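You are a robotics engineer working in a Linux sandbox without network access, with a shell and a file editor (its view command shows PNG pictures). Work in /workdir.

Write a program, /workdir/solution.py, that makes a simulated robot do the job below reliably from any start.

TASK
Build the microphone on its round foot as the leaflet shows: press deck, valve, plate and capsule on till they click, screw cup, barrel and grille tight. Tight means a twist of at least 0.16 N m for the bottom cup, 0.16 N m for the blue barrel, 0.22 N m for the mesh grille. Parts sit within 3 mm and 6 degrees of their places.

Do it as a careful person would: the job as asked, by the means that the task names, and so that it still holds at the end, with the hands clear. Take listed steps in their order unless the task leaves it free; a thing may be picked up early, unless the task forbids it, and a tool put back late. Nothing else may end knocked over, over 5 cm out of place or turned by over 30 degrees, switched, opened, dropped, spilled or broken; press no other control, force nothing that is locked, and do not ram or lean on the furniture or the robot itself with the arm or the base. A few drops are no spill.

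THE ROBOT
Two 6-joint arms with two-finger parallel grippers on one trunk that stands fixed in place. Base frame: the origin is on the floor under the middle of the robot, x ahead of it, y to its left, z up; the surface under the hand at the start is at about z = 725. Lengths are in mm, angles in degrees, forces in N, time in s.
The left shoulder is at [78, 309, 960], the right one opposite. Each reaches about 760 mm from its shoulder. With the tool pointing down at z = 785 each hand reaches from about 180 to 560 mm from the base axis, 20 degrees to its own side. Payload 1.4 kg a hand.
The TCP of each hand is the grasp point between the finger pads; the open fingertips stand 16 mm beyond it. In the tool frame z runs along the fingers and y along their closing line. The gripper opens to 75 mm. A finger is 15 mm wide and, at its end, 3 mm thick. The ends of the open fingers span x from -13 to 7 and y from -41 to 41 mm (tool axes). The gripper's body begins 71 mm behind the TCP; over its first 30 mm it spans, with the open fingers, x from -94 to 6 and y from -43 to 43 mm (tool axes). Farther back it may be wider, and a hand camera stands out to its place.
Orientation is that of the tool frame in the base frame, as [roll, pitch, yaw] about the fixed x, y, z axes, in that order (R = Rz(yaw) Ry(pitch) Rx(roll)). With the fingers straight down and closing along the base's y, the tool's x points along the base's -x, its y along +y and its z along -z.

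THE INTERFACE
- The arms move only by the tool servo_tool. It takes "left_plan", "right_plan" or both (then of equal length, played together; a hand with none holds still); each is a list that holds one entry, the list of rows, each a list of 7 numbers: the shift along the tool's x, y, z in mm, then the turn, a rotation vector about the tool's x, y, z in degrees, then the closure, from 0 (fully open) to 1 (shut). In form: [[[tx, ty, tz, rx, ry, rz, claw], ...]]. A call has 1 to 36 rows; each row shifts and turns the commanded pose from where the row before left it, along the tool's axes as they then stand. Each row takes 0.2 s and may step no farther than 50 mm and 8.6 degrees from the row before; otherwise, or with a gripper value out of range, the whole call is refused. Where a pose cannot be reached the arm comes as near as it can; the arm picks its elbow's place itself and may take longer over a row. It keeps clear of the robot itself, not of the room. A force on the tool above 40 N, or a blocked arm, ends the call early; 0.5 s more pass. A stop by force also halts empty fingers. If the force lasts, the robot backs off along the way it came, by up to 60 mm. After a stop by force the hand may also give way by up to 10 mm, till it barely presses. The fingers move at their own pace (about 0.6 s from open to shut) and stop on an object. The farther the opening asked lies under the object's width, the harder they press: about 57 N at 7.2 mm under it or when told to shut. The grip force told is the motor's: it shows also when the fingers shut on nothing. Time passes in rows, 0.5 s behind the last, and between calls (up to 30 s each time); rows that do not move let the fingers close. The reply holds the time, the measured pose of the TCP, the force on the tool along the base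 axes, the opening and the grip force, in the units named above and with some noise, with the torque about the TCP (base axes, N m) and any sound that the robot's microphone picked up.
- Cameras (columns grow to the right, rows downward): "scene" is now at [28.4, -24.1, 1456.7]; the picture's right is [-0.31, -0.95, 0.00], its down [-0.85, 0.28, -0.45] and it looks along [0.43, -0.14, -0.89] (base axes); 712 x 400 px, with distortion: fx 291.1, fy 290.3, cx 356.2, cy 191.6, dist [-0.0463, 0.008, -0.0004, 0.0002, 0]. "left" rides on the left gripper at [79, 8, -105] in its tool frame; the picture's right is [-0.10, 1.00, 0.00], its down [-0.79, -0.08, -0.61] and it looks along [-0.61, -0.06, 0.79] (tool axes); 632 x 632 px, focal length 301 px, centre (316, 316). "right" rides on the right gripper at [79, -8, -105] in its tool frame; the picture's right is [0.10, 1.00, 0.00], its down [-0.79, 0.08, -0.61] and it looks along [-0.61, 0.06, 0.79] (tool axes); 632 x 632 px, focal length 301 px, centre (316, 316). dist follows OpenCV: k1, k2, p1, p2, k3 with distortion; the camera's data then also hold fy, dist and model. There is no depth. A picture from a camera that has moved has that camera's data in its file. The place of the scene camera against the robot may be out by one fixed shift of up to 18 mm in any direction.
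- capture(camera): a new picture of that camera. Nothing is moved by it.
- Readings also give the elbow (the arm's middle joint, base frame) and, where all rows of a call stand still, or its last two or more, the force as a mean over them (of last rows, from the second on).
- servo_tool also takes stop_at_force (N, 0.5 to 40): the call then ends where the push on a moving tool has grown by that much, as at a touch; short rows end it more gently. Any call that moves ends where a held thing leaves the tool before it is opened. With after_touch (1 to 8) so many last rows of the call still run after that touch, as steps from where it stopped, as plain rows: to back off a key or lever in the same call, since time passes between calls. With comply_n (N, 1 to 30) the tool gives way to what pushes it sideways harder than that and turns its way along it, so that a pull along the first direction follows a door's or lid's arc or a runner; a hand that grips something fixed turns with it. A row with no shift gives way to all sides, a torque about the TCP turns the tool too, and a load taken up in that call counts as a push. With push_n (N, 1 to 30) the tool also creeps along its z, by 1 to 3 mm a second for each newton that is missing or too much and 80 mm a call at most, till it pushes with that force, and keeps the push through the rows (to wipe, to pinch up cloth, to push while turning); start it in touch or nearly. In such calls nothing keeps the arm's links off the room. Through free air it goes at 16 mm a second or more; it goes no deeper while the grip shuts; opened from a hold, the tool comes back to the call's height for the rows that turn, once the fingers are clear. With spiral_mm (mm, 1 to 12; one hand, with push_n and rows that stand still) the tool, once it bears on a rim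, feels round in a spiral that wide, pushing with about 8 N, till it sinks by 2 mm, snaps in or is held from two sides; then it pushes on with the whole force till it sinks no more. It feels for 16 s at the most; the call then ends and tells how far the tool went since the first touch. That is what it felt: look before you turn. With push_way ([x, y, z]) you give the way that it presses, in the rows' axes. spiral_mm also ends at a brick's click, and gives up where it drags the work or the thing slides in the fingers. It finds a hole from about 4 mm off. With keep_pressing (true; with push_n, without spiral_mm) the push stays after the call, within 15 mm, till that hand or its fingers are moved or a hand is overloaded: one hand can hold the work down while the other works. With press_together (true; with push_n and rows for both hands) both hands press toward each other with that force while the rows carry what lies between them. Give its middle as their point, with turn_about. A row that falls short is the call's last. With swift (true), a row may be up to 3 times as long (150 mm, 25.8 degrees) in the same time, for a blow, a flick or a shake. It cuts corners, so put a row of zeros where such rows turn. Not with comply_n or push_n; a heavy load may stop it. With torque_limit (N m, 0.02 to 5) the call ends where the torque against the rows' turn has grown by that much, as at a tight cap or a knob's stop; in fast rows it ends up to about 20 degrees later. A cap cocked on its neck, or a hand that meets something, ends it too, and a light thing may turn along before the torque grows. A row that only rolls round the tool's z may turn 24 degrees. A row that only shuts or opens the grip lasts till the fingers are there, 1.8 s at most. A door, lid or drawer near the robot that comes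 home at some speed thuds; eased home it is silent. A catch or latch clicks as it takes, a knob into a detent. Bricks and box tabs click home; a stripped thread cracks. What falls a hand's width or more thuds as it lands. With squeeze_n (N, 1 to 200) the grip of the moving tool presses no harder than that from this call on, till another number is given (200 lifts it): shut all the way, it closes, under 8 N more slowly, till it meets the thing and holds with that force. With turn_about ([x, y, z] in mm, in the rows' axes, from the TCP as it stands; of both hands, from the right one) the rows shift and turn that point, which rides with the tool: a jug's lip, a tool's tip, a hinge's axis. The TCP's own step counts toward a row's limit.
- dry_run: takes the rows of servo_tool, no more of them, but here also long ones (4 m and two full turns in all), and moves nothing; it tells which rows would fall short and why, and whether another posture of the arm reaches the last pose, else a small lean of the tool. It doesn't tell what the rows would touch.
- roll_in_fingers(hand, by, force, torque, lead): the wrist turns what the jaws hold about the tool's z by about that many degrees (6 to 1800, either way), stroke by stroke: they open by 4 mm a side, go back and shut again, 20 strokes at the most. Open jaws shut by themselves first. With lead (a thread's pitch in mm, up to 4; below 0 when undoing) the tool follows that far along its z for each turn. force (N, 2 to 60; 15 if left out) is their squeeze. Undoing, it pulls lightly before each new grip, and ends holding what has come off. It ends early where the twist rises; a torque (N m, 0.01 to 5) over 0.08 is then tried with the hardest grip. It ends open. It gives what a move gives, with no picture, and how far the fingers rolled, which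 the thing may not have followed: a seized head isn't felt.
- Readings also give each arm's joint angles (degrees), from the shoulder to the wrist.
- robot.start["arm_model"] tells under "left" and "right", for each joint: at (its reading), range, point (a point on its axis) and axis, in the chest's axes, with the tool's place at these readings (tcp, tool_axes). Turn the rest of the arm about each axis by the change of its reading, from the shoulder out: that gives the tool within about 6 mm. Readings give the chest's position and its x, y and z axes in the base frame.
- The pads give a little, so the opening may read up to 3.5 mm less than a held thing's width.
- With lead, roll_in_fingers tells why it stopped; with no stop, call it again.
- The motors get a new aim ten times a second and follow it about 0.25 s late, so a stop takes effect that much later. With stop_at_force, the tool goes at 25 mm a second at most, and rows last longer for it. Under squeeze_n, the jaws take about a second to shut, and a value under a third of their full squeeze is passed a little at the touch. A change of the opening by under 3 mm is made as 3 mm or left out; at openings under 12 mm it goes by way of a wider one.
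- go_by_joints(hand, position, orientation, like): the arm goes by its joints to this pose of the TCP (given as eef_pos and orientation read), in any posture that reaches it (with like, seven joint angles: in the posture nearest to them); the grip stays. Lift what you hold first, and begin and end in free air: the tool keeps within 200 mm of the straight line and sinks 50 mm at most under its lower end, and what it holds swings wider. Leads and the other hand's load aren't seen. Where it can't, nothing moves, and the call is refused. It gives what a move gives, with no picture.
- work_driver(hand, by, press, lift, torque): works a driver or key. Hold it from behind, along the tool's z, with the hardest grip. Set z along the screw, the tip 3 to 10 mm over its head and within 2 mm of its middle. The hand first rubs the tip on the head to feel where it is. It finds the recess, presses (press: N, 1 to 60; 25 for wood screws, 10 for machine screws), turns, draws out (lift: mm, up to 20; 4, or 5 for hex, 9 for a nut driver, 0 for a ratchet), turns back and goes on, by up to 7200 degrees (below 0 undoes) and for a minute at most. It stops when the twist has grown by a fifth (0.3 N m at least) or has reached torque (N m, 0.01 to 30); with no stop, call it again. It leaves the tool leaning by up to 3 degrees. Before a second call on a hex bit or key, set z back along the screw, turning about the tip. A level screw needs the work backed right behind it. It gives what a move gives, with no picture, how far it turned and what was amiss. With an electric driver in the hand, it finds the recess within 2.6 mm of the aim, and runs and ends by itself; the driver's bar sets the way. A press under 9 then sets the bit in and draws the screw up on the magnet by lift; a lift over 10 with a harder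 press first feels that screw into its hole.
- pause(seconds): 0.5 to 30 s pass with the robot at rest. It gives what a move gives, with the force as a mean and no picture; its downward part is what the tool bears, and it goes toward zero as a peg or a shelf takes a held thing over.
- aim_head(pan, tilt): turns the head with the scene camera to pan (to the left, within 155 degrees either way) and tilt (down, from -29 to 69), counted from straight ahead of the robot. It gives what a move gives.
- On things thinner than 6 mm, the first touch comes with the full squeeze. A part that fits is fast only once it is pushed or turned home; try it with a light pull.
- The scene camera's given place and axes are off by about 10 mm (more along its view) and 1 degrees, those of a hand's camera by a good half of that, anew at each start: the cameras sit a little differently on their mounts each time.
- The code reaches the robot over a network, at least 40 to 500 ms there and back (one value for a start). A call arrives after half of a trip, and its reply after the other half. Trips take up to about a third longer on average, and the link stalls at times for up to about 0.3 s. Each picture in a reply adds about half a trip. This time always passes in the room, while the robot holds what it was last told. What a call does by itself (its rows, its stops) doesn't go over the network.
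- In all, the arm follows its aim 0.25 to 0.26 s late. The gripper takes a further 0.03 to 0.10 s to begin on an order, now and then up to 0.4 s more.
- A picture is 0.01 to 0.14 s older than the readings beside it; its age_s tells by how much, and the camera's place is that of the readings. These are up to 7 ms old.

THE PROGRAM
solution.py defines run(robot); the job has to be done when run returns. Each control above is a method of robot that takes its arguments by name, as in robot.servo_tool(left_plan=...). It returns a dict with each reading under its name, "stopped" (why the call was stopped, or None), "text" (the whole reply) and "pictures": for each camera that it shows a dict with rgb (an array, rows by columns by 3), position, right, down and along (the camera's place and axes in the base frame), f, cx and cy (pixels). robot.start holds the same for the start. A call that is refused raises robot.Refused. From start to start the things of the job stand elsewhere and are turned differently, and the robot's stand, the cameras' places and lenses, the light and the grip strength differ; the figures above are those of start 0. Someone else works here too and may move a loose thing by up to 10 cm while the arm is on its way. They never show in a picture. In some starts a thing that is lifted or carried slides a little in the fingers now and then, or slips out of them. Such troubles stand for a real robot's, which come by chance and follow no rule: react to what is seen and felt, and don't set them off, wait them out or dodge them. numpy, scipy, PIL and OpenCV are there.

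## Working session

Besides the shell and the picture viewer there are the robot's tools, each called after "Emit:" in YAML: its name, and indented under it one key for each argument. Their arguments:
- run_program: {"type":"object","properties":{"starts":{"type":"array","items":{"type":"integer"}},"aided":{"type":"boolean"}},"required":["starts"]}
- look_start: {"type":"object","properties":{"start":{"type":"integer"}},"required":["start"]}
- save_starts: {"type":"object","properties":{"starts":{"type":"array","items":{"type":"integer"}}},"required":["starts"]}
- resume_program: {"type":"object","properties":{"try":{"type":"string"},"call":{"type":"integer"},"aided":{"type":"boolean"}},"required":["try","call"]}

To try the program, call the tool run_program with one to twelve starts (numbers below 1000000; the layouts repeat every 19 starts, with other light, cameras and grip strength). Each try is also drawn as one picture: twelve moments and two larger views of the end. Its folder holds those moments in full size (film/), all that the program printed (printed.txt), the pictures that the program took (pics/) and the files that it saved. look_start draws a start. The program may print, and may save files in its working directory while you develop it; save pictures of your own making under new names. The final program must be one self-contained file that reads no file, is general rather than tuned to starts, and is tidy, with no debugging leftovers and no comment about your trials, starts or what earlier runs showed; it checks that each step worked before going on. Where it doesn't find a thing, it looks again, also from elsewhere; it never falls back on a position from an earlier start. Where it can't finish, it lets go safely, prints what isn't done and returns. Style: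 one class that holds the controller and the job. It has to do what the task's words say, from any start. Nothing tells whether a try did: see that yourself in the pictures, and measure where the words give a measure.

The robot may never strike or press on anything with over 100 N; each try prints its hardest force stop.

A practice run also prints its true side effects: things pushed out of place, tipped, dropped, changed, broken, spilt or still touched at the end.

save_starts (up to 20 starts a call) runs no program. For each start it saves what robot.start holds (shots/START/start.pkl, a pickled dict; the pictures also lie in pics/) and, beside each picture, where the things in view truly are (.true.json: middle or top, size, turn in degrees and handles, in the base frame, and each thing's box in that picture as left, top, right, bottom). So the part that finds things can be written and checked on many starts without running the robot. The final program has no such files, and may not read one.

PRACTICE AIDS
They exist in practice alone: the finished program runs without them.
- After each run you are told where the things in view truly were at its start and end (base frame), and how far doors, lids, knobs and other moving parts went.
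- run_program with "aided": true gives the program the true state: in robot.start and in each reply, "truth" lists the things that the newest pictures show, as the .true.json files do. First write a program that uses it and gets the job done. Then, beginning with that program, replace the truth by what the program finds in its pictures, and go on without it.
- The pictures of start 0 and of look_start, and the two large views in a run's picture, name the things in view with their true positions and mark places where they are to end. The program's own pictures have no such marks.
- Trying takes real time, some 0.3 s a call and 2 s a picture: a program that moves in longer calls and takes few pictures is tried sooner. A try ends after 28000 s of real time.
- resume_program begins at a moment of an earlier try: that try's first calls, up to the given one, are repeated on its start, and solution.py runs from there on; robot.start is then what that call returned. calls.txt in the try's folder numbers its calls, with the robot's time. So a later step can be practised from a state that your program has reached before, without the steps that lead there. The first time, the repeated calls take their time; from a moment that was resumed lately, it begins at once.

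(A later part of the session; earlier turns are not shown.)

```bash
cd /workdir; cat src/m_est.py src/m_find.py
```

```text
class MicrophoneBuilder:
    """The controller of both arms, and the job."""

    def __init__(self, robot):
        self.robot = robot
        self.arms = {hand: Record(slot=30 * k, errors=np.zeros((5, 6)), q=np.zeros(6), motors=np.zeros(6), way=np.zeros(6),
                                  closure=0.0, held=None, load=0.0, load_point=(0, 0, 0), in_step=False)
                     for k, hand in enumerate(HANDS)}
        self.fitted, self.clicked = [], False
        self.start_filter()
        self.read(robot.start)
        for arm in self.arms.values():
            arm.aim = arm.motors

    # ------------------------------------------------------------ where the arms and things truly are

    def start_filter(self):
        """Each arm's errors: its base, joint zeros, joint sag, camera mount and what changes with the posture.

        Together they leave the TCP near its reading over the table; the left arm fixes the base frame."""
        sigmas = []
        for free in (0.001, 1):
            sigmas += [25, 25, 15, *(RAD * np.array([0.7, 0.7, free])), 0.6 * free, 0.7, 0.9, 2.8, 2.3, 2.3,
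                       0.001, 0.05, 0.1, 0.3, 0.3, 0.3, 5, 5, 5, *[0.65 * RAD] * 3, *np.sqrt(DRIFT.diagonal())]
        self.things, self.cov = {}, np.diag(np.square(sigmas))
        for hand, sigma in zip(HANDS, ([0.5, 0.5, 3.5], [4.5, 7, 3.5])):
            T = tool_pose(hand, (400, SHOULDERS[hand][1] / 2, 785))
            rows = (adjoint(inv(frame(p=T[:3, 3]))) @ self.tool_rows(hand, inverse(hand, T)))[:3]
            self.correct(rows, np.diag(np.power(sigma, -2.0)), np.zeros(3))

    def read(self, reply):
        self.reply = reply
        self.clicked |= "snap" in reply.get("heard", "") or "click" in reply.get("heard", "")
        for hand, arm in self.arms.items():
            T = frame(Rotation.from_euler("xyz", reply[hand + "_orientation"], degrees=True).as_matrix(),
                      reply[hand + "_eef_pos"])
            motors = inverse(hand, T)
            self.fade_drift(hand, np.exp(-np.abs(motors - arm.motors).max() / 15))
            arm.motors, arm.q = motors, arm.q.clip(motors - BACKLASH, motors + BACKLASH)
            arm.width, arm.force = reply[hand + "_gripper_width"], np.array(reply[hand + "_force"])

    def fade_drift(self, hand, kept):
        arm = self.arms[hand]
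        k = slice(arm.slot + 24, arm.slot + 30)
        arm.errors[4] *= kept
        self.cov[k] *= kept
        self.cov[:, k] *= kept
        self.cov[k, k] += (1 - kept ** 2) * DRIFT

    def base(self, hand):
        return frame(p=SHOULDERS[hand]) @ nudge(self.arms[hand].errors[0]) @ frame(p=-SHOULDERS[hand])

    def bent(self, hand, q):
        """By how much the links stand off the joint readings."""
        arm = self.arms[hand]
        levers = sag_levers(hand, q) * (1 + max(arm.load, 0) / 10)
        return arm.errors[1] + (SAG + arm.errors[2]) * levers + 0.12 * np.tanh(levers / 0.14) * [0, 0, 0, 1, 1, 1]

    def tool(self, hand, q=None):
        q = self.arms[hand].q if q is None else q
        return self.base(hand) @ forward(hand, q + self.bent(hand, q)) @ nudge(self.arms[hand].errors[4])

    def joints_for(self, hand, T):
        """The joint readings at which the tool truly has the pose T."""
        errors = self.arms[hand].errors
        q = inverse(hand, inv(self.base(hand)) @ T @ inv(nudge(errors[4])))
        return q - self.bent(hand, q - errors[1])

    def pose(self, name):
        if name in HANDS:
            return self.tool(name)
        thing = self.things[name]
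        return self.pose(thing.holder) @ thing.pose if thing.holder else thing.pose

    def middle(self, name):
        return apply(self.pose(name), self.things[name].middle)

    def camera(self, view):
        return self.tool(view.hand, view.q[view.hand]) @ MOUNTS[view.hand] @ nudge(self.arms[view.hand].errors[3])

    def tool_rows(self, hand, q):
        """How the tool's true pose depends on the filter's state."""
        rows, k = np.zeros((6, len(self.cov))), self.arms[hand].slot
        joints = twists(hand, q + self.bent(hand, q)).T * RAD
        rows[:, k:k + 18] = np.hstack([adjoint(frame(p=SHOULDERS[hand])), joints, joints * sag_levers(hand, q)])
        rows[:, k + 24:k + 30] = adjoint(self.tool(hand, q))
        return rows

    def pose_rows(self, name, q):
        """How the pose of a thing or hand depends on the filter's state."""
        if name in HANDS:
            return self.tool_rows(name, q[name])
        thing = self.things[name]
        rows = self.pose_rows(thing.holder, q) if thing.holder else np.zeros((6, len(self.cov)))
        rows[:, thing.slot:thing.slot + 6] += adjoint(self.pose(name))
        return rows

    def set_thing(self, name, pose, covariance, holder=None):
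        """Starts the estimate of a thing afresh, in the frame of what holds it: a hand, the foot or nothing."""
        if name not in self.things:
            self.things[name] = Record(slot=len(self.cov), **vars(model_of(name)))
            self.cov = np.pad(self.cov, (0, 6))
        thing = self.things[name]
        thing.pose, thing.holder, thing.lost = pose, holder, False
        self.cov[thing.slot:thing.slot + 6] = self.cov[:, thing.slot:thing.slot + 6] = 0
        self.add_doubt(name, covariance)

    def add_doubt(self, name, covariance):
        k = slice(self.things[name].slot, self.things[name].slot + 6)
        counts = np.array([1, 1, 1, 1, 1, name not in ROUND])
        self.cov[k, k] += covariance * np.outer(counts, counts)

    def correct(self, rows, information, pull):
        """A Kalman update, in information form, from a measurement of the rows."""
        shared = self.cov @ rows.T
        gain = shared @ np.linalg.inv(np.eye(len(rows)) + information @ rows @ shared)
        self.cov -= gain @ information @ shared.T
        self.cov = (self.cov + self.cov.T) / 2
        self.shift_state(gain @ pull)
        return gain @ pull

    def shift_state(self, step):
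        for arm in self.arms.values():
            arm.errors += step[arm.slot:arm.slot + 30].reshape(5, 6)
        for thing in self.things.values():
            thing.pose = thing.pose @ nudge(step[thing.slot:thing.slot + 6])

    # ------------------------------------------------------------ looking

    def view_of(self, hand, picture):
        view = make_view(picture["rgb"], picture["f"], np.array([picture["cx"], picture["cy"]]) - 0.5)
        view.hand, view.q = hand, {h: arm.q for h, arm in self.arms.items()}
        view.grippers = {h: gripper(arm.width) for h, arm in self.arms.items()}
        return view

    def photograph(self, hand):
        return self.view_of(hand, self.robot.capture(camera=hand)["pictures"][hand])

    def blockers(self, view, name):
        """All that may stand in front of a thing, with poses in the camera's frame."""
        back = inv(self.camera(view))
        return ([(view.grippers[h], back @ self.tool(h, view.q[h])) for h in HANDS if h != name]
                + [(t.shape, back @ self.pose(n)) for n, t in self.things.items()
                   if n not in (name, "board") and not t.lost])

    def as_seen(self, view, name):
        """A thing's pose in the camera's frame, and how that depends on the filter's state."""
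        camera, k = self.camera(view), self.arms[view.hand].slot
        rows = self.pose_rows(name, view.q) - self.pose_rows(view.hand, view.q)
        rows[:, k + 18:k + 24] -= adjoint(camera)
        pose = self.tool(name, view.q[name]) if name in HANDS else self.pose(name)
        return inv(camera) @ pose, adjoint(inv(pose)) @ rows

    def observe(self, view, name, least=0.3):
        """Matches a thing, or the camera's own fingers, and learns from a good match.

        Gives True for a good match, False for a bad one, and None if the thing is out of view."""
        seen, rows = self.as_seen(view, name)
        shape = view.grippers[name] if name in HANDS else self.things[name].shape
        blockers = self.blockers(view, name)
        points = visible_edges(view, shape, seen, blockers)[0]
        if len(points) < 20:
            return None
        floor = model_doubt(seen, points)
        prior = rows @ self.cov @ rows.T + floor
        found = view.last = match(view, shape, seen, prior, blockers)
        if found is None:
            return None
        if found.score < least or found.surprise > 25:
            return False
        soften = np.linalg.inv(np.eye(6) + found.information @ floor)
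        self.correct(rows, soften @ found.information, soften @ (found.information + np.linalg.inv(prior)) @ found.x)
        return True

    def revisit(self, view):
        """Makes an earlier picture usable: what changes with the posture is unknown for it."""
        self.fade_drift(view.hand, 0)
        return view

    def pixels_of(self, view, points):
        """The pixels of points given in the base frame, and whether the camera sees them past its own hand."""
        back = inv(self.camera(view))
        seen, own = apply(back, points), back @ self.tool(view.hand, view.q[view.hand])
        free = in_picture(view, seen)
        free[free] = ~hidden(view.grippers[view.hand], apply(inv(own), seen[free]), inv(own)[:3, 3])
        return np.clip(project(view, seen) + 0.5, 0, 2 * view.centre).astype(int), free

    def rim_offsets(self, view, reach):
        """How far out the blue ends at points of the board's rim, and how that depends on the filter's state."""
        points, directions = SHAPES["board"][0].edges[::4, :3], SHAPES["board"][0].edges[::4, 3:6]
        outward = np.cross(directions, UP)
        outward *= np.sign((outward * points).sum(1))[:, None]
        probes = points[:, None] + np.linspace(-reach, reach, 24)[:, None] * outward[:, None]
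        pixels, free = self.pixels_of(view, apply(self.pose("board"), probes))
        offsets = (2 * view.blue[pixels[..., 1], pixels[..., 0]].mean(1) - 1) * reach
        seen, rows = self.as_seen(view, "board")
        slopes = pixel_slopes(view, seen, points, edge_normals(apply(seen, points), directions @ seen[:3, :3].T))
        gain = (slopes[:, :3] * outward).sum(1)
        k = free.all(1) & (np.abs(gain) > 0.4)
        return offsets[k], slopes[k] / gain[k, None] @ rows

    def find_board(self, views):
        """Finds the blue board, whose rim gives the first calibration of both arms."""
        grid = np.stack(np.meshgrid(np.arange(200, 850, 5), np.arange(-550, 500, 5), TABLE_Z, indexing="ij"), -1)[:, :, 0]
        votes = np.zeros(grid.shape[:2])
        for view in views:
            self.observe(view, view.hand)
            blue = cv2.blur(blueness(view.rgb), (3, 3))
            view.blue = (blue / np.median(np.r_[blue[blue > 0.03], 0.2]) * 4 - 0.5).clip(0, 1)
            pixels, free = self.pixels_of(view, grid)
            votes += (2 * view.blue[pixels[..., 1], pixels[..., 0]] - 1) * free
        fits = cv2.blur(np.tanh(votes), (136, 60), borderType=cv2.BORDER_CONSTANT)
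        if fits.max() < 0.4:
            return False
        self.set_thing("board", frame(p=grid.reshape(-1, 3)[fits.argmax()]), spread([15, 15, 0], [0, 0, 1.5]))
        prior, step = self.cov, np.zeros(len(self.cov))
        for reach in np.repeat([45, 25, 14, 8, 5], 3):
            offsets, rows = map(np.concatenate, zip(*(self.rim_offsets(view, reach) for view in views)))
            weighted = rows.T * (1 - (offsets / reach) ** 2) ** 2 / ((0.3 * reach) ** 2 + offsets ** 2)
            self.shift_state(-step)
            self.cov = prior.copy()
            step = self.correct(np.eye(len(step)), weighted @ rows, weighted @ (offsets + rows @ step))
        return True

    def cover(self, view, shape, pose):
        """Leaves what a shape covers in a view out of searches."""
        seen = inv(self.camera(view)) @ pose
        for body in shape:
            points = apply(seen, body_points(body))
            pixels = project(view, points[points[:, 2] > 10]).clip(-3000, 3000).astype(np.int32)
            if len(pixels) > 2 and not body.clear:
                cv2.fillConvexPoly(view.open, cv2.convexHull(pixels), 0)
                cv2.polylines(view.open, [cv2.convexHull(pixels)], True, 0, 3)

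    def prepare(self, view, name):
        """Marks the pixels that may show a thing: they have its colours and show nothing known."""
        view.open = np.pad(np.ones((2 * view.centre - 9).astype(int)[::-1], np.uint8), 5)
        for hand in HANDS:
            self.cover(view, view.grippers[hand], self.tool(hand, view.q[hand]))
        for other, thing in self.things.items():
            if other not in (name, "board") and not thing.lost:
                self.cover(view, thing.shape, self.pose(other))
        if view.hues is None:
            smooth = cv2.blur(view.rgb, (3, 3)).astype(np.float32) + 10
            pixels, free = self.pixels_of(view, apply(self.pose("board"), np.mgrid[-140:141:20, -330:331:20, 12:13].T))
            board = smooth[pixels[free][:, 1], pixels[free][:, 0]]
            arm = self.arms[view.hand]
            arm.blue = np.median(board, 0) if len(board) > 40 else arm.blue
            view.hues = np.log(smooth / arm.blue) @ np.float32([[1, 0, 0], [-1, -1, 1], [0, 1, 0]])
        view.odds = colour_odds(view, LOOKS[name][0])

    def at_rest(self, name, states):
        """Resting poses from x, y, heading, tilt, roll and the tip over the board's edge; and which are near that edge."""
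        thing, board = model_of(name), self.pose("board")
        x, y, yaw, tilt, roll, tip = states.T
        local = apply(inv(board), np.c_[x, y, 0 * x])[:, :2]
        beyond = np.abs(local) - [150, 340]
        outward = heading(np.sign(local) * (beyond == beyond.max(1)[:, None])) + heading(board[:3, 0])
        at_edge = np.abs(beyond.max(1)) < thing.radius
        R = (turn("z", outward) @ turn("y", tip.clip(0, 50) * at_edge) @ turn("z", yaw - outward)
             @ turn("x", tilt) @ turn("z", roll * (tilt == 90) * (name == "deck")))
        poses = frame(R, np.c_[x, y, 0 * x] - R @ thing.middle)
        hull = apply(inv(board) @ poses, thing.hull)
        floor = 12 * (1 - (np.abs(hull[..., :2]) - [150, 340]).max(-1) / 2).clip(0, 1)
        return rise((floor - hull[..., 2]).max(1)) @ poses, at_edge

    def likeliest(self, name, views, spots):
        """The resting pose near the spots that fits the views best, found by rounds of random tries."""
        random, thing = np.random.default_rng(0), model_of(name)
        backs = [inv(self.camera(view)) for view in views]
        evidence, count, window = -1, 0.3, (int(0.6 * thing.radius) + 30 * (name == "ring") + 5,) * 2
        for view, back in zip(views, backs):
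            pixels = pixel_indices(view, apply(back, spots))
            evidence += np.log(cv2.blur(view.odds * view.open, window)[pixels] + 0.02) * view.open[pixels]
            count += view.open[pixels]
        odds, n = np.exp(2.5 * evidence / count), 6000
        states = np.c_[spots[random.choice(len(spots), n, p=odds / odds.sum()), :2] + random.normal(0, 5, (n, 2)),
                       random.uniform(0, 360, n), random.choice(LOOKS[name][1], n), random.uniform(0, 360, n),
                       random.uniform(-45, 45, n)]
        for stage, size in enumerate((5, 3, 2, 1.5, 1, 0.7, 0)):
            poses, at_edge = self.at_rest(name, states)
            edges, edge_weight, colour, colour_weight = sum(
                template_scores(view, name, back @ poses, 2.5 if stage < 3 else 1) for view, back in zip(views, backs))
            scores = edges / (edge_weight + 0.3) + 0.25 * colour / (colour_weight + 0.3) - 0.015 * at_edge * (states[:, 5] > 0)
            order = np.argsort(-scores)
            if not size:
                return Record(pose=poses[order[0]], at_edge=at_edge[order[0]], score=scores[order[0]])
            kinds = np.unique(np.round(states[order, :4] / [14, 14, 90, 30]), axis=0, return_index=True)[1]
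            best = states[order[np.sort(kinds)[:100 // 2 ** stage + 3]]]
            tries = random.normal(0, size, (1200 // len(best), *best.shape)) * ([1, 1, 0, 0, 0, 0] + np.array([0, 0, 70, 0, 70, 70]) / thing.radius)
            states = np.r_[best, (best + tries).reshape(-1, 6)]

    def find(self, name, views, spots):
        """Searches the views for a thing that rests near the spots; True if one of them confirms it."""
        for view in views:
            self.prepare(view, name)
        found = self.likeliest(name, views, spots)
        firm = found.pose[2, 2] > 0.999 and not found.at_edge
        self.set_thing(name, found.pose, level_spread(found.pose, model_of(name).middle, [2.5, 2.5, 0.4 if firm else 1.5],
                                                      [0.5, 0.5, 4] if firm else 4))
        self.last_score = found.score
        near = sorted(views, key=lambda view: length(self.middle(name) - self.camera(view)[:3, 3]))[:6]
        self.things[name].lost = not any([self.observe(self.revisit(view), name) for view in near])
        return not self.things[name].lost
```

```bash
cd /workdir; cat src/n_move.py src/o_plan.py
```

```text
    # ------------------------------------------------------------ keeping clear

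    def balls(self, hand, q, width):
        """The middles and radii of balls that cover the arm; the fingers' come first."""
        frames = [self.base(hand) @ T for T in link_frames(hand, q + self.bent(hand, q))]
        finger = FINGER_BALLS + [0, width / 2, 0, 0]
        local = np.vstack([finger, finger * [1, -1, 1, 1], HAND_BALLS])
        middles = [apply(frames[-1], local[:, :3])] + [apply(frames[k], np.array([p])) for k, p, _ in ARM_BALLS]
        return np.concatenate(middles, -2), np.r_[local[:, 3], [radius for _, _, radius in ARM_BALLS]]

    def room_at(self, points, skip=(), limit=85):
        """The distance of points from the table, its surroundings and all things that aren't held."""
        room = np.minimum(points[..., 2] - TABLE_Z, shape_distance(SURROUNDINGS, points, limit))
        low, high = points.reshape(-1, 3).min(0), points.reshape(-1, 3).max(0)
        for name, thing in self.things.items():
            if name in skip or thing.holder in HANDS or thing.lost:
                continue
            middle = self.middle(name)
            if length(middle - middle.clip(low, high)) < limit + thing.radius:
                distance = shape_distance(thing.shape, apply(inv(self.pose(name)), points), limit)
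                room = np.minimum(room, distance - 1.5 * (name != "board"))
        return room

    def clearance(self, hand, q, width, skip=(), carried=None):
        """How far the arm, and points that ride on the tool, are from all obstacles at each posture."""
        room, reachable = np.full(q.shape[:-1], -50.0), joint_room(q) > 3
        if reachable.any():
            middles, radii = self.balls(hand, q[reachable], width)
            if carried is not None:
                middles = np.concatenate([middles, apply(self.tool(hand, q[reachable]), carried)], -2)
                radii = np.r_[radii, np.zeros(len(carried))]
            room[reachable] = np.minimum((self.room_at(middles, skip) - radii).min(-1), 30)
        return room

    def apart(self, hand, q, other_q):
        """How near the arm comes to the other arm, at each of its postures."""
        own, own_radii = self.balls(hand, q, 75)
        other, other_radii = self.balls(OTHER[hand], other_q, 75)
        distances = length(own[..., None, :] - other.reshape(-1, 3)) - own_radii[:, None]
        return (distances - np.resize(other_radii, distances.shape[-1])).min((-1, -2))

    def route(self, hand, goal, width):
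        """A short path of postures to the goal; it goes round the other arm only while that holds something."""
        arm, other = self.arms[hand], self.arms[OTHER[hand]]
        carried = apply(self.things[arm.held].pose, self.things[arm.held].skin) if arm.held else None
        random = np.random.default_rng(0)
        lift = np.array([0, -1, 0.2, 0.5, 0, 0])
        choices = [np.array([arm.q, goal])]
        for k in range(400):
            shares = [[0.5], [0, 1], [0.2, 0.8]][k % 3]
            vias = [arm.q + share * (goal - arm.q) + lift * random.uniform(0, 35)
                    + random.normal(0, [1, 1, 1.2, 1.5, 0.5, 1]) * random.uniform(0, 18) for share in shares]
            choices.append(np.array([arm.q, *np.clip(vias, LIMITS[0] + 6, LIMITS[1] - 6), goal]))
        choices.sort(key=lambda corners: length(np.diff(corners, axis=0) * [1, 1, 1, 0.7, 0.5, 0.3]).sum())
        best, best_margin = None, -np.inf
        for corners in choices:
            path = fill(corners, 3)
            room = self.clearance(hand, path, width, carried=carried)
            if other.held:
                room = np.minimum(room, self.apart(hand, path, other.q) - ARMS_APART + 22)
            gone = np.cumsum(np.r_[0, length(np.diff(self.tool(hand, path)[:, :3, 3], axis=0))])
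            wanted = np.minimum(np.minimum(room[0] + gone / 6, room[-1] + (gone[-1] - gone) / 6) - 2, 22)
            if (room - wanted).min() > best_margin:
                best, best_margin = path, (room - wanted).min()
            if best_margin >= 0:
                break
        if best_margin < -8:
            raise RuntimeError(f"the {hand} hand finds no clear way")
        return best

    # ------------------------------------------------------------ moving

    def send(self, hand, aims, still=0, **options):
        """Leads the commanded pose through joint aims; False if the robot stopped or fell short."""
        arm, rows = self.arms[hand], []
        poses = forward(hand, np.vstack([arm.aim, *aims]))
        for start, end in zip(poses, poses[1:]):
            step = gap(start, end) / [1, 1, 1, RAD, RAD, RAD]
            n = int(max(length(step[:3]) / 49.5, length(step[3:]) / 8.5)) + 1
            rows += [[*(step.reshape(2, 3) @ T[:3, :3] / n).ravel().tolist(), arm.closure]
                     for T in blend(start, end, np.arange(n) / n)]
        rows += [[0, 0, 0, 0, 0, 0, arm.closure]] * still
        arm.aim = aims[-1] if len(aims) else arm.aim
        for k in range(0, len(rows), 36):
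            self.read(self.robot.servo_tool(**{hand + "_plan": [rows[k:k + 36]]}, **options))
            if self.reply["stopped"] or "out of reach" in self.reply["text"]:
                arm.aim, arm.way, arm.in_step = arm.motors, np.zeros(6), False
                return False
        return True

    def get_in_step(self, hand):
        """Rows only change the commanded pose, so after a stop it is set outright, in free air."""
        arm = self.arms[hand]
        aim = arm.q + self.lead(hand, arm.q, np.zeros(6))
        T = forward(hand, aim)
        angles = Rotation.from_matrix(T[:3, :3]).as_euler("xyz", degrees=True)
        try:
            self.read(self.robot.go_by_joints(hand=hand, position=T[:3, 3].tolist(), orientation=angles.tolist(),
                                              like=self.reply[hand + "_joint angles"]))
        except self.robot.Refused:
            return
        arm.aim, arm.way, arm.in_step = aim, np.zeros(6), True

    def lead(self, hand, q, way):
        """How far the aim has to lead the soft joints to bear the load and to keep them sliding a way."""
        arm = self.arms[hand]
        bearing = joint_torques(hand, q, arm.load_point, UP * arm.load) / STIFFNESS
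        friction = FRICTION + 0.13 * np.abs(bearing) * (arm.load > 0)
        return bearing + friction * way + np.eye(6)[1] * (0.013 * max(q[1], 0) * way[1] - 0.28)

    def follow(self, hand, path, still=0, smoothly=True, loads=None, **options):
        """Moves along postures; smoothly keeps what the aims stand off their usual lead at the start."""
        arm, aims, last = self.arms[hand], [], self.arms[hand].q
        bias = (arm.aim - arm.q - self.lead(hand, arm.q, arm.way)).clip(-0.4, 0.4) * smoothly
        for k, q in enumerate(path):
            moves = np.abs(q - last) > 0.1
            arm.way, last = np.where(moves, np.sign(q - last), arm.way), np.where(moves, q, last)
            arm.load, bias = arm.load if loads is None else loads[k], bias * np.where(moves, 0.5, 1)
            aims.append(q + bias + self.lead(hand, q, arm.way))
            arm.q = np.where(np.abs(q - path[-1]) > 0.7, q, arm.q)
        return self.send(hand, aims, still, **options)

    def make_way(self, hand, path):
        """Sends the other arm to its rest if it stands in the way."""
        other = OTHER[hand]
        if not self.arms[other].held and self.apart(hand, path[::2], self.arms[other].q).min() < ARMS_APART:
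            self.follow(other, paced(other, self.route(other, REST[other], self.arms[other].width), 45))

    def travel(self, hand, goal, opening=None):
        """Goes to a posture through free air, with the other arm out of the way."""
        arm = self.arms[hand]
        if not arm.in_step:
            self.get_in_step(hand)
        path = self.route(hand, goal, max(arm.width, opening or 0))
        self.make_way(hand, path)
        if opening is not None:
            arm.closure = 1 - opening / 75
        return self.follow(hand, paced(hand, path, 45), still=2, smoothly=False)

    def line(self, hand, T, step=20, still=2, **options):
        """Moves the tool straight to a pose, in rows of about a step."""
        start = self.tool(hand)
        n = int(max(length(gap(start, T)[:3]) / 5, length(gap(start, T)[3:]) / RAD / 2)) + 2
        path = self.joints_for(hand, blend(start, T, np.linspace(0, 1, n)))
        path = path[np.minimum.accumulate(joint_room(path)) > 1]
        return len(path) > 1 and self.follow(hand, paced(hand, path, step), still, **options)

    def step_joints(self, hand, steps, rows=1):
        """Turns some joints a little; the others stay stuck in their friction."""
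        arm = self.arms[hand]
        way = np.where(steps != 0, np.sign(steps), arm.way)
        slack, arm.way = 0.9 * (self.lead(hand, arm.q, way) - self.lead(hand, arm.q, arm.way)), way
        return self.send(hand, [arm.aim + slack + steps * (k + 1) / rows for k in range(rows)], still=2)

    def corrections(self, hand, T, point, dipping):
        """The joint steps toward a pose, sparing the jerky joints, and how far off the point is without them.

        When dipping, the shoulder's step is still to come, and what it will make good isn't counted."""
        here = self.tool(hand)
        about = adjoint(frame(p=-apply(here, point)))
        weights = np.r_[1, 1, 1 if dipping else 0.7, 1.1 / RAD, 1.1 / RAD, 0.8 / RAD]
        slopes = weights[:, None] * (about @ twists(hand, self.arms[hand].q).T * RAD)
        miss = weights * np.r_[apply(T - here, point), gap(here, T)[3:]]
        options = []
        for used in np.ndindex(2, 2, 2):
            used = np.r_[used, 1, 1, 1] + np.eye(6)[1] * dipping > 0
            steps = np.linalg.lstsq(slopes * used, miss, rcond=1e-3)[0] * used
            options.append((length(miss - slopes @ steps) ** 2 + JERKINESS ** 2 @ used, steps))
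        steps = min(options, key=lambda option: option[0])[1]
        left = miss - slopes[:, 1] * steps[1] * dipping
        return steps, max(length(left[:3]), length(left[3:]) / 2.5)

    def settle(self, hand, T, within, point=np.zeros(3), tries=6, dipping=False):
        """Brings a point of the tool to where it would be at the pose; gives the steps that are left."""
        for k in range(tries + 1):
            steps, miss = self.corrections(hand, T, point, dipping)
            if k == tries or miss < within * (1 + k / 8):
                return steps
            steps[1] *= not dipping
            self.step_joints(hand, 0.9 * steps.clip(-3, 3) * (np.abs(steps) > [0.1, 0.1, 0.1, 0.07, 0.1, 0.5]))

    def dip(self, hand, T, point, beyond):
        """Lines up from just above a pose, then comes down on it by the shoulder alone, which keeps the line."""
        step = self.settle(hand, T, 0.45, point, 8, dipping=True)[1]
        reach = length((T[:3, 3] - SHOULDERS[hand])[:2])
        return self.step_joints(hand, np.eye(6)[1] * max(step + beyond / reach / RAD, 0.1), rows=3)

    def grip(self, hand, opening, squeeze=200):
        self.arms[hand].closure = float(np.clip(1 - opening / 75, 0, 1))
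        self.send(hand, [], still=1, squeeze_n=squeeze)
        return self.arms[hand].width

    # ------------------------------------------------------------ choosing grasps and places

    def strain(self, hand, tools, width, heights, skip=(), least=0.9):
        """How awkward it is to come down to each tool pose; infinite where it can't be done."""
        result = np.full(len(tools), np.inf)
        q = self.joints_for(hand, rise(np.array(heights, float))[:, None] @ tools)
        k = np.flatnonzero(joint_room(q).min(0) > 3)
        if len(k):
            q = q[:, k]
            room = self.clearance(hand, q, width, skip)
            tight = 2 * (3 - room[0]).clip(0) + (12 - room[-1]).clip(0)
            result[k] = np.where(room.min(0) > least, tight, np.inf) + (
                length(tools[k, :2, 3] - SHOULDERS[hand][:2]) / 25 + (15 - joint_room(q).min(0)).clip(0)
                + np.abs(q[0, :, 4]) / 12 + np.abs(q[0, :, 5]) / 25)
        return result

    def picks(self, name, pose):
        """The ways in which a hand can pinch a part at a pose, best first."""
        part, found = PARTS[name], []
        first = heading(pose[2, :3]) if name in ROUND or name == "deck" else 0
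        spins = {"card": [0, 180], "capsule": [90, 270]}.get(name, first + np.arange(0, 360, 15))
        kinds = np.array([(rank, *grip, slant, angle) for rank, grip in enumerate(part.grips)
                          for slant in np.arange(-135, 136, 7.5) for angle in spins])
        rank, height, depth, slant, angle = kinds.T
        grasps = spin(angle) @ rise(height) @ frame(turn("y", -slant) @ DOWN) @ rise(-depth)
        tools = pose @ grasps
        steep, slope = lean(-tools[:, :3, 2]), np.abs(lean(tools[:, :3, 1]) - 90)
        for hand in HANDS:
            k = np.flatnonzero((steep < 62) & (slope < 25))
            for cramped, spare in enumerate((22, 14, 9)):
                opening = min(75, part.width + spare)
                cost = self.strain(hand, tools[k], opening, (0, 10, 25, 55))
                cost += 4 * rank[k] + steep[k] / 6 + slope[k] / 2 + 5 * cramped
                found += [Record(hand=hand, grasp=grasps[i], kind=(hand, rank[i], slant[i]), slant=slant[i],
                                 opening=opening, cost=c) for i, c in zip(k, cost) if c < np.inf]
                k = k[cost == np.inf]
        return sorted(found, key=lambda pick: pick.cost)

    def place_of(self, name):
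        """Where a part is on the stack, or is going to be."""
        if name in self.fitted:
            return self.pose(name)
        return self.place_of(PARTS[name].on) @ frame(p=PARTS[name].seat) if PARTS[name].on else frame(p=self.site)

    def seats(self, name):
        """The poses that a part may take on the stack."""
        turns = np.arange(0, 360, 180 if name == "card" else 10)
        return self.place_of(PARTS[name].on) @ frame(p=PARTS[name].seat) @ spin(turns)

    def seat_strain(self, name, hand, grasp, least=0.9):
        part, tools = PARTS[name], self.seats(name) @ grasp
        return self.strain(hand, tools, part.width + 8, (0, part.entry, part.over + 15), (name,), least)

    def free_spots(self, name):
        """Points on the bare table in front of the board where a part has room."""
        radius = self.things[name].radius
        spots = np.mgrid[230:480:20, -340:341:20, TABLE_Z:TABLE_Z + 1].reshape(3, -1).T
        front = apply(inv(self.things["board"].pose), spots)[:, 0] < -150 - PARTS[name].width / 2 - 12
        spots = spots[front & (length(spots[:, :2] - self.site[:2]) > WORK_ROOM + radius)]
        room = np.min([length((spots - self.middle(n))[:, :2]) - t.radius for n, t in self.things.items()
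                       if n not in (name, "board") and not t.lost], 0) - radius
        return spots[room > 15], (45 - room[room > 15]).clip(0) / 3

    def plan(self, name, just_aside=False):
        """The best next move for a part: a pick, and where to put it down if it can't be fitted from there."""
        part = PARTS[name]
        picks = self.picks(name, self.pose(name))
        kinds = list({pick.kind: pick for pick in reversed(picks)}.values())
        kinds.sort(key=lambda pick: pick.cost)
        ready = [] if just_aside else [pick for pick in (kinds if name != "card" else picks)
                                       if abs(pick.slant) <= part.slant][:24]
        for pick in ready:
            pick.total = pick.cost + self.seat_strain(name, pick.hand, pick.grasp).min() + abs(pick.slant) / 10
        if ready and min(pick.total for pick in ready) < np.inf:
            return min(ready, key=lambda pick: pick.total), None
        return self.staging(name, kinds)

    def staging(self, name, picks):
        """A pick, and a pose on the table from which the part is better taken again."""
        part, (spots, crowding) = PARTS[name], self.free_spots(name)
        top = rise(part.grips[0][0] + part.grips[0][1]) @ frame(DOWN)
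        upright = (frame(p=spots)[:, None] @ spin(np.arange(0, 360, 20))).reshape(-1, 4, 4)
        after = np.min([self.strain(hand, upright @ top, part.width + 14, (5, 55), (name,)).reshape(len(spots), -1).min(1)
                        + min(self.seat_strain(name, hand, top).min(), 90) for hand in HANDS], 0) + crowding
        options = []
        if name != "valve" and name != "capsule":
            k = np.repeat(after <= np.sort(after)[:60].max(initial=0), 18)
            for pick in [pick for pick in picks if abs(pick.slant) <= 75][:14]:
                cost = self.strain(pick.hand, upright[k] @ pick.grasp, min(75, part.width + 14), (0, 25, 55), (name,))
                cost += np.repeat(after, 18)[k] + pick.cost + abs(pick.slant) / 10
                options.append((cost.min(initial=np.inf), pick, upright[k][cost.argmin()] if len(cost) else None))
        if options and min(cost for cost, _, _ in options) < np.inf:
            return min(options, key=lambda option: option[0])[1:]
        return self.laying(name, picks, spots, crowding)

    def laying(self, name, picks, spots, crowding):
        """A pick, and a pose in which the part lies so that a hand can turn it upright."""
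        thing, options = self.things[name], []
        axis = self.pose(name)[:3, 2]
        flat = swing(axis, unit(axis * [1, 1, 0] + [1e-6, 0, 0]) - UP * (0.14 * (name == "capsule")))
        lying = frame(flat @ self.pose(name)[:3, :3]) @ frame(p=-thing.middle)
        lying = rise(-apply(lying, thing.skin)[:, 2].min()) @ lying
        poses = (frame(p=spots)[:, None] @ spin(np.arange(0, 360, 30)) @ lying).reshape(-1, 4, 4)
        for pick in picks[:6]:
            cost = self.strain(pick.hand, poses @ pick.grasp, pick.opening, (0, 25, 55), (name,))
            cost += np.repeat(crowding, 12) + pick.cost
            for way in range(12):
                k = 12 * cost[way::12].argmin() + way
                options += [(cost[k], pick, poses[k])] * int(cost[k] < np.inf)
        best, kept = None, thing.pose
        for cost, pick, pose in sorted(options, key=lambda option: option[0])[:24]:
            thing.pose = pose
            cost += min((p.cost for p in self.picks(name, pose) if abs(p.slant) <= 52.5), default=200)
            if best is None or cost < best[0]:
                best = cost, pick, pose
        thing.pose = kept
        if best is None:
            raise RuntimeError(f"no hand can take the {name}")
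        return best[1:]
```

```bash
cd /workdir; cat src/p_hand.py src/r_job.py
```

```text
    # ------------------------------------------------------------ taking and putting down

    def look(self, hand, *names):
        """Takes a picture and learns from the things near by; gives those of the names that it doesn't confirm."""
        view = self.photograph(hand)
        eye = self.camera(view)[:3, 3]
        self.observe(view, hand)
        others = [n for n, t in self.things.items() if n not in (*names, "board") and not (t.lost or t.holder)]
        for name in sorted(others, key=lambda n: length(self.middle(n) - eye))[:3]:
            self.observe(view, name, least=0.45)
        return [name for name in names if not self.observe(view, name)]

    def loosen(self, name, shift, angle):
        """Allows for a thing to have slid on its support, or between the fingers."""
        thing = self.things[name]
        if thing.holder in HANDS:
            to_thing = adjoint(inv(thing.pose))
            self.add_doubt(name, to_thing @ spread(shift * np.array([1, 0.1, 1]), angle * np.array([0.2, 1, 0.3])) @ to_thing.T)
        else:
            self.add_doubt(name, level_spread(self.pose(name), thing.middle, [shift, shift, 0], [0, 0, angle]))

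    def sight(self, hand, name):
        """Makes sure that a loose thing is where it is thought to be."""
        self.loosen(name, 2, 2)
        if self.look(hand, name):
            self.things[name].lost = True
            raise RuntimeError(f"the {name} isn't where it was")

    def pinch(self, name, pick):
        hand, arm, part = pick.hand, self.arms[pick.hand], PARTS[name]
        self.travel(hand, self.joints_for(hand, rise(55) @ self.pose(name) @ pick.grasp), pick.opening)
        self.sight(hand, name)
        self.line(hand, rise(20) @ self.pose(name) @ pick.grasp)
        self.sight(hand, name)
        self.line(hand, rise(5) @ self.pose(name) @ pick.grasp, step=12)
        self.settle(hand, rise(4) @ self.pose(name) @ pick.grasp, 2, tries=2)
        self.line(hand, self.pose(name) @ pick.grasp, step=4)
        self.settle(hand, self.pose(name) @ pick.grasp, 1)
        off = gap(np.eye(4), inv(self.tool(hand)) @ self.pose(name) @ pick.grasp)
        width = self.grip(hand, 0, part.squeeze)
        if not part.width - 5 < width < part.width + 3:
            self.let_go(hand, pick.opening)
            raise RuntimeError(f"the fingers missed the {name}")
        self.set_thing(name, nudge(off * [1, 0, 1, 0, 1, 0]) @ inv(pick.grasp), np.zeros((6, 6)), hand)
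        self.loosen(name, 1.5, 2)
        arm.held, arm.held_width = name, width

    def take(self, name, pick):
        self.pinch(name, pick)
        self.line(pick.hand, rise(55) @ self.tool(pick.hand))
        self.check_hold(pick.hand)

    def check_hold(self, hand):
        arm = self.arms[hand]
        name = arm.held
        self.loosen(name, 2, 3)
        if self.look(hand, name) or abs(arm.width - arm.held_width) > 3:
            raise RuntimeError(f"the {name} slipped")

    def lean_on(self, hand, force, point=(0, 0, 0)):
        """Changes the downward force that the tool exerts at a point."""
        arm = self.arms[hand]
        before, unloaded = self.lead(hand, arm.q, arm.way), self.lead(hand, arm.q, 0 * arm.way)
        arm.load, arm.load_point = -force, point
        change = self.lead(hand, arm.q, 0 * arm.way) - unloaded
        arm.way = np.where(np.abs(change) > 0.2, np.sign(change), arm.way)
        change = self.lead(hand, arm.q, arm.way) - before
        n = int(np.abs(change).max() / 2) + 1
        return not change.any() or self.send(hand, [arm.aim + change * (k + 1) / n for k in range(n)])

    def let_go(self, hand, opening, height=45):
        """Opens the fingers and lifts them clear."""
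        self.arms[hand].held = None
        self.grip(hand, opening)
        self.line(hand, rise(height) @ self.tool(hand))

    def put_down(self, name, pose):
        hand, thing = self.things[name].holder, self.things[name]
        self.travel(hand, self.joints_for(hand, rise(40) @ pose @ inv(thing.pose)))
        self.check_hold(hand)
        self.line(hand, rise(8) @ pose @ inv(thing.pose))
        self.settle(hand, rise(7) @ pose @ inv(thing.pose), 2.5, tries=2)
        self.line(hand, rise(-4) @ pose @ inv(thing.pose), step=5)
        self.leave(name, pose)

    def leave(self, name, pose, doubt=2):
        """Lets go of a thing that has come to rest on the table about as meant."""
        hand, thing = self.things[name].holder, self.things[name]
        rest = frame(p=(self.middle(name) - apply(pose, thing.middle)) * [1, 1, 0]) @ pose
        self.set_thing(name, rest, level_spread(rest, thing.middle, [doubt, doubt, 0.1], [0.1, 0.1, 3]))
        self.let_go(hand, min(75, PARTS[name].width + 16))
        self.sight(hand, name)

    # ------------------------------------------------------------ fitting parts

    def watch(self, hand, target, work):
        """Puts an idle hand where its camera sees a point from the side, clear of the other arm's postures."""
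        arm, worker = self.arms[hand], OTHER[hand]
        toward = heading(target - SHOULDERS[hand])
        q = np.random.default_rng(0).uniform([toward - 70, -50, -30, -60, -75, -105], [toward + 70, 60, 75, 78, 75, 105],
                                             (40000, 6))
        q = np.vstack([arm.q, q[joint_room(q) > 8]])
        cameras = self.base(hand) @ forward(hand, q + arm.errors[1]) @ MOUNTS[hand]
        rays, own_ray = target - cameras[:, :3, 3], target - apply(self.tool(worker, work[0]), MOUNTS[worker][:3, 3])
        aside = lean(rays, cameras[:, :3, 2])
        cost = (length(rays) / 15 + (np.abs(lean(rays) - 100) - 10).clip(0) / 4 + np.abs(q - arm.q).max(1) / 25
                + 6 * np.cos((heading(rays) - heading(own_ray)) * RAD) ** 2 + (aside - 25).clip(0) / 3)
        cost[0] -= 3
        order = np.flatnonzero((aside < 38) & (length(rays) < 400) & (length(rays) > 150))
        order = order[np.argsort(cost[order])]
        for group in np.array_split(order, len(order) // 60 + 1):
            group = group[self.apart(hand, q[group], work) > ARMS_APART]
            for k in group[self.clearance(hand, q[group], 75) > 25]:
                eye = cameras[k, :3, 3]
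                probes = target + 28 * unit((eye - target) * [1, 1, 0]) + np.outer([-15, 0, 12], UP)
                hands = (inv(self.tool(hand, q[k])), 75), (inv(self.tool(worker, work[0])), self.arms[worker].width)
                if not any(hidden(gripper(width), apply(T, probes), apply(T, eye)).any() for T, width in hands):
                    return k == 0 or self.travel(hand, q[k], 75)
        return self.travel(hand, REST[hand], 75)

    def look_at_work(self, name):
        """Measures a part against the stack with both cameras."""
        missing = [self.look(hand, *self.fitted, name) for hand in HANDS]
        return set(missing[0]) & set(missing[1])

    def seat(self, name):
        """The seat that is nearest to the part's present pose."""
        seats = self.seats(name)
        seat = seats[(seats[:, :3, 0] @ self.pose(name)[:3, 0]).argmax()]
        return seat if name == "card" else seat @ spin(heading((inv(seat) @ self.pose(name))[:3, 0]))

    def tool_at_seat(self, name, height):
        return self.seat(name) @ rise(height) @ inv(self.things[name].pose)

    def work_postures(self, name):
        """The easiest seat for the held part, the stroke that a screw has from there, and the arm's postures."""
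        part, thing = PARTS[name], self.things[name]
        seats, strains = self.seats(name), self.seat_strain(name, thing.holder, inv(thing.pose), -3)
        for reach in range(STROKE // 10 if part.joint == "screw" else 0, -1, -1):
            costs = np.max([np.roll(strains, k) for k in range(reach + 1)], 0)
            if costs.min() < np.inf:
                seat, heights = seats[costs.argmin()], np.array([part.entry + 4, part.over + 15, 0])
                poses = np.r_[seat @ rise(heights), seat @ spin(np.linspace(-10 * reach, 0, reach // 3, endpoint=False))]
                return seat, 10 * reach, self.joints_for(thing.holder, poses @ inv(thing.pose))
        raise RuntimeError(f"the {thing.holder} hand can't reach the seat of the {name}")

    def height(self, name):
        """How far a part is above its seat."""
        return (inv(self.seat(name)) @ self.pose(name))[2, 3]

    def bring(self, name):
        """Brings the held part over its seat, with the other hand's camera looking on."""
        part, thing, hand = PARTS[name], self.things[name], self.things[name].holder
        seat, stroke, work = self.work_postures(name)
        self.travel(hand, work[1])
        self.watch(OTHER[hand], apply(seat, UP * part.entry), work)
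        self.loosen(name, 2, 3)
        self.loosen("foot", 2, 0)
        if part.over > part.entry + 8:
            self.look_at_work(name)
            self.line(hand, self.tool_at_seat(name, part.over + 5))
            self.look_at_work(name)
            self.settle(hand, self.tool_at_seat(name, part.over + 4), 1, thing.pose[:3, 3])
        return stroke

    def enter(self, name):
        """Lowers the held part into its fit, trying a little to each side if it comes down on a rim."""
        part, thing, hand = PARTS[name], self.things[name], self.things[name].holder
        for shift in PECKS:
            self.look_at_work(name)
            self.line(hand, self.tool_at_seat(name, part.entry + 4), step=10)
            self.look_at_work(name)
            self.dip(hand, frame(p=shift) @ self.tool_at_seat(name, part.entry), thing.pose[:3, 3], 2.5)
            self.line(hand, self.tool_at_seat(name, part.entry - 9), step=3)
            if self.height(name) > part.entry - 3:
                self.wiggle(hand)
            if self.height(name) < part.entry - 3:
                return
            self.line(hand, self.tool_at_seat(name, part.entry + 8), step=10)
        raise RuntimeError(f"the {name} doesn't go in")

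    def wiggle(self, hand):
        """Rocks the wrist gently all round."""
        arm, angles = self.arms[hand], np.arange(16) * np.pi / 4
        middle = arm.aim - self.lead(hand, arm.q, arm.way) + self.lead(hand, arm.q, arm.way * [1, 1, 1, 0, 0, 1])
        circle = np.c_[np.zeros((16, 3)), np.cos(angles), 1.2 * np.sin(angles), 0 * angles]
        arm.way = arm.way * [1, 1, 1, 0, 0, 1]
        self.send(hand, [*(middle + circle * np.sin(np.linspace(0.6, 2.6, 16))[:, None] * 1.5), middle], still=1)

    def lower(self, name, height):
        """Slides a part that has entered down to a height over its seat, and leans on it lightly."""
        hand = self.things[name].holder
        self.line(hand, self.tool_at_seat(name, min(height, self.height(name) - 1)), step=6)
        self.lean_on(hand, 3, self.things[name].pose[:3, 3])
        self.wiggle(hand)

    def press(self, name):
        """Presses harder and harder till the part clicks."""
        hand = self.things[name].holder
        for force in np.arange(7, PARTS[name].push + 1, 3):
            going = self.lean_on(hand, force, self.things[name].pose[:3, 3])
            if not going or self.clicked:
                break

    def screw(self, name, stroke):
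        """Turns the held part stroke by stroke till it is tight."""
        part, thing, hand = PARTS[name], self.things[name], self.things[name].holder
        axis, grasp, turned = self.seat(name), inv(thing.pose), 0
        angles = np.r_[2, np.arange(7.5, stroke + 1, 7.5)]
        while turned < 2200:
            self.lean_on(hand, 4, thing.pose[:3, 3])
            start = self.tool(hand)
            path = self.joints_for(hand, axis @ spin(-angles) @ rise(self.height(name)) @ grasp)
            loose = self.follow(hand, path, still=1, torque_limit=part.twist)
            turned += heading((inv(start) @ self.tool(hand))[:3, 0]) % 360
            self.stroke_done(name, turned)
            if not loose:
                return
            self.lean_on(hand, 0)
            self.grip(hand, part.width + 12)
            raised = rise(max(part.thread - PITCH * turned / 360, 0)) @ grasp
            self.follow(hand, self.joints_for(hand, axis @ spin(-np.r_[angles[-2::-1], 0]) @ raised), still=2)
            self.settle(hand, axis @ raised, 1.2, tries=3)
            self.grip(hand, 0)
        raise RuntimeError(f"the {name} doesn't get tight")

    def stroke_done(self, name, turned):
        pass

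    def release(self, name):
        """Leaves a part on the stack and measures how it sits there."""
        part, hand = PARTS[name], self.things[name].holder
        self.lean_on(hand, 0)
        pose = inv(self.pose("foot")) @ self.pose(name)
        self.grip(hand, part.width + 12)
        self.set_thing(name, pose, spread([0.7, 0.7, 2], [1.5, 1.5, 3]), "foot")
        self.let_go(hand, part.width + 12, 25)
        self.look_at_work(name)

    def fit(self, name):
        part, thing = PARTS[name], self.things[name]
        stroke = self.bring(name)
        self.clicked = False
        self.enter(name)
        self.lower(name, part.thread)
        if part.joint == "screw":
            self.screw(name, stroke)
        elif part.joint == "click":
            if lean(-self.tool(thing.holder)[:3, 2]) > 20:
                self.release(name)
                self.pinch(name, min(self.picks(name, self.pose(name)), key=lambda pick: pick.cost + abs(pick.slant)))
            self.press(name)
        self.release(name)

    # ------------------------------------------------------------ the job

    def survey(self):
        """Pictures of the whole table from both hands."""
        views = []
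        for hand, side in zip(HANDS, (1, -1)):
            for x, y, tilt in SURVEY:
                self.travel(hand, inverse(hand, tool_pose(hand, (x, side * y, 900), tilt=tilt)), 75)
                views.append(self.photograph(hand))
        return views

    def choose_site(self):
        """A place for the foot that both hands reach, with few parts in the way; gives those parts."""
        sites = np.mgrid[265:311:5, -70:1:10, TABLE_Z:TABLE_Z + 1].reshape(3, -1).T
        sites = sites[apply(inv(self.pose("board")), sites)[:, 0] < -150 - 62 - 18]
        names = list(PARTS)[1:]
        near = np.array([length((sites - self.middle(n))[:, :2]) < WORK_ROOM + self.things[n].radius for n in names])
        k = (near.sum(0) + length(sites[:, :2] - (285, -30)) / 40).argmin()
        self.site = sites[k]
        return [name for name, close in zip(names, near[:, k]) if close]

    def place_foot(self):
        """Carries the foot to the site in one sweep: its weight bends the arm so far that a halt counts as blocked."""
        poses, options = frame(p=self.site) @ spin(np.arange(0, 360, 15)), []
        for pick in self.picks("foot", self.pose("foot"))[:40]:
            costs = self.strain(pick.hand, poses @ pick.grasp, 42, (0, 25, 55), ("foot",)) + pick.cost
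            options.append((costs.min(), pick, poses[costs.argmin()]))
        _, pick, pose = min(options, key=lambda option: option[0])
        hand = pick.hand
        self.pinch("foot", pick)
        down = self.joints_for(hand, rise(np.array([30.0, 19, 10, 4, 0, -2, -3, -3])) @ pose @ pick.grasp)
        across = self.route(hand, down[0], self.arms[hand].width)
        self.make_way(hand, np.r_[across, down])
        path = np.r_[[across[0]] * 2, paced(hand, across, 30)[:-1], down]
        self.follow(hand, path, still=2, loads=FOOT_WEIGHT * np.r_[0.35, 0.7, np.ones(len(path) - 5), 0.7, 0.3, 0])
        self.leave("foot", pose, doubt=5)
        self.fitted.append("foot")

    def fetch(self, name):
        """Takes a part so that it can be fitted, putting it down for a new grasp where need be."""
        for _ in range(4):
            pick, place = self.plan(name)
            self.take(name, pick)
            if place is None:
                return
            self.put_down(name, place)
        raise RuntimeError(f"no hand gets a good hold of the {name}")

    def move_aside(self, name):
        pick, place = self.plan(name, just_aside=True)
        self.take(name, pick)
        self.put_down(name, place)
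```

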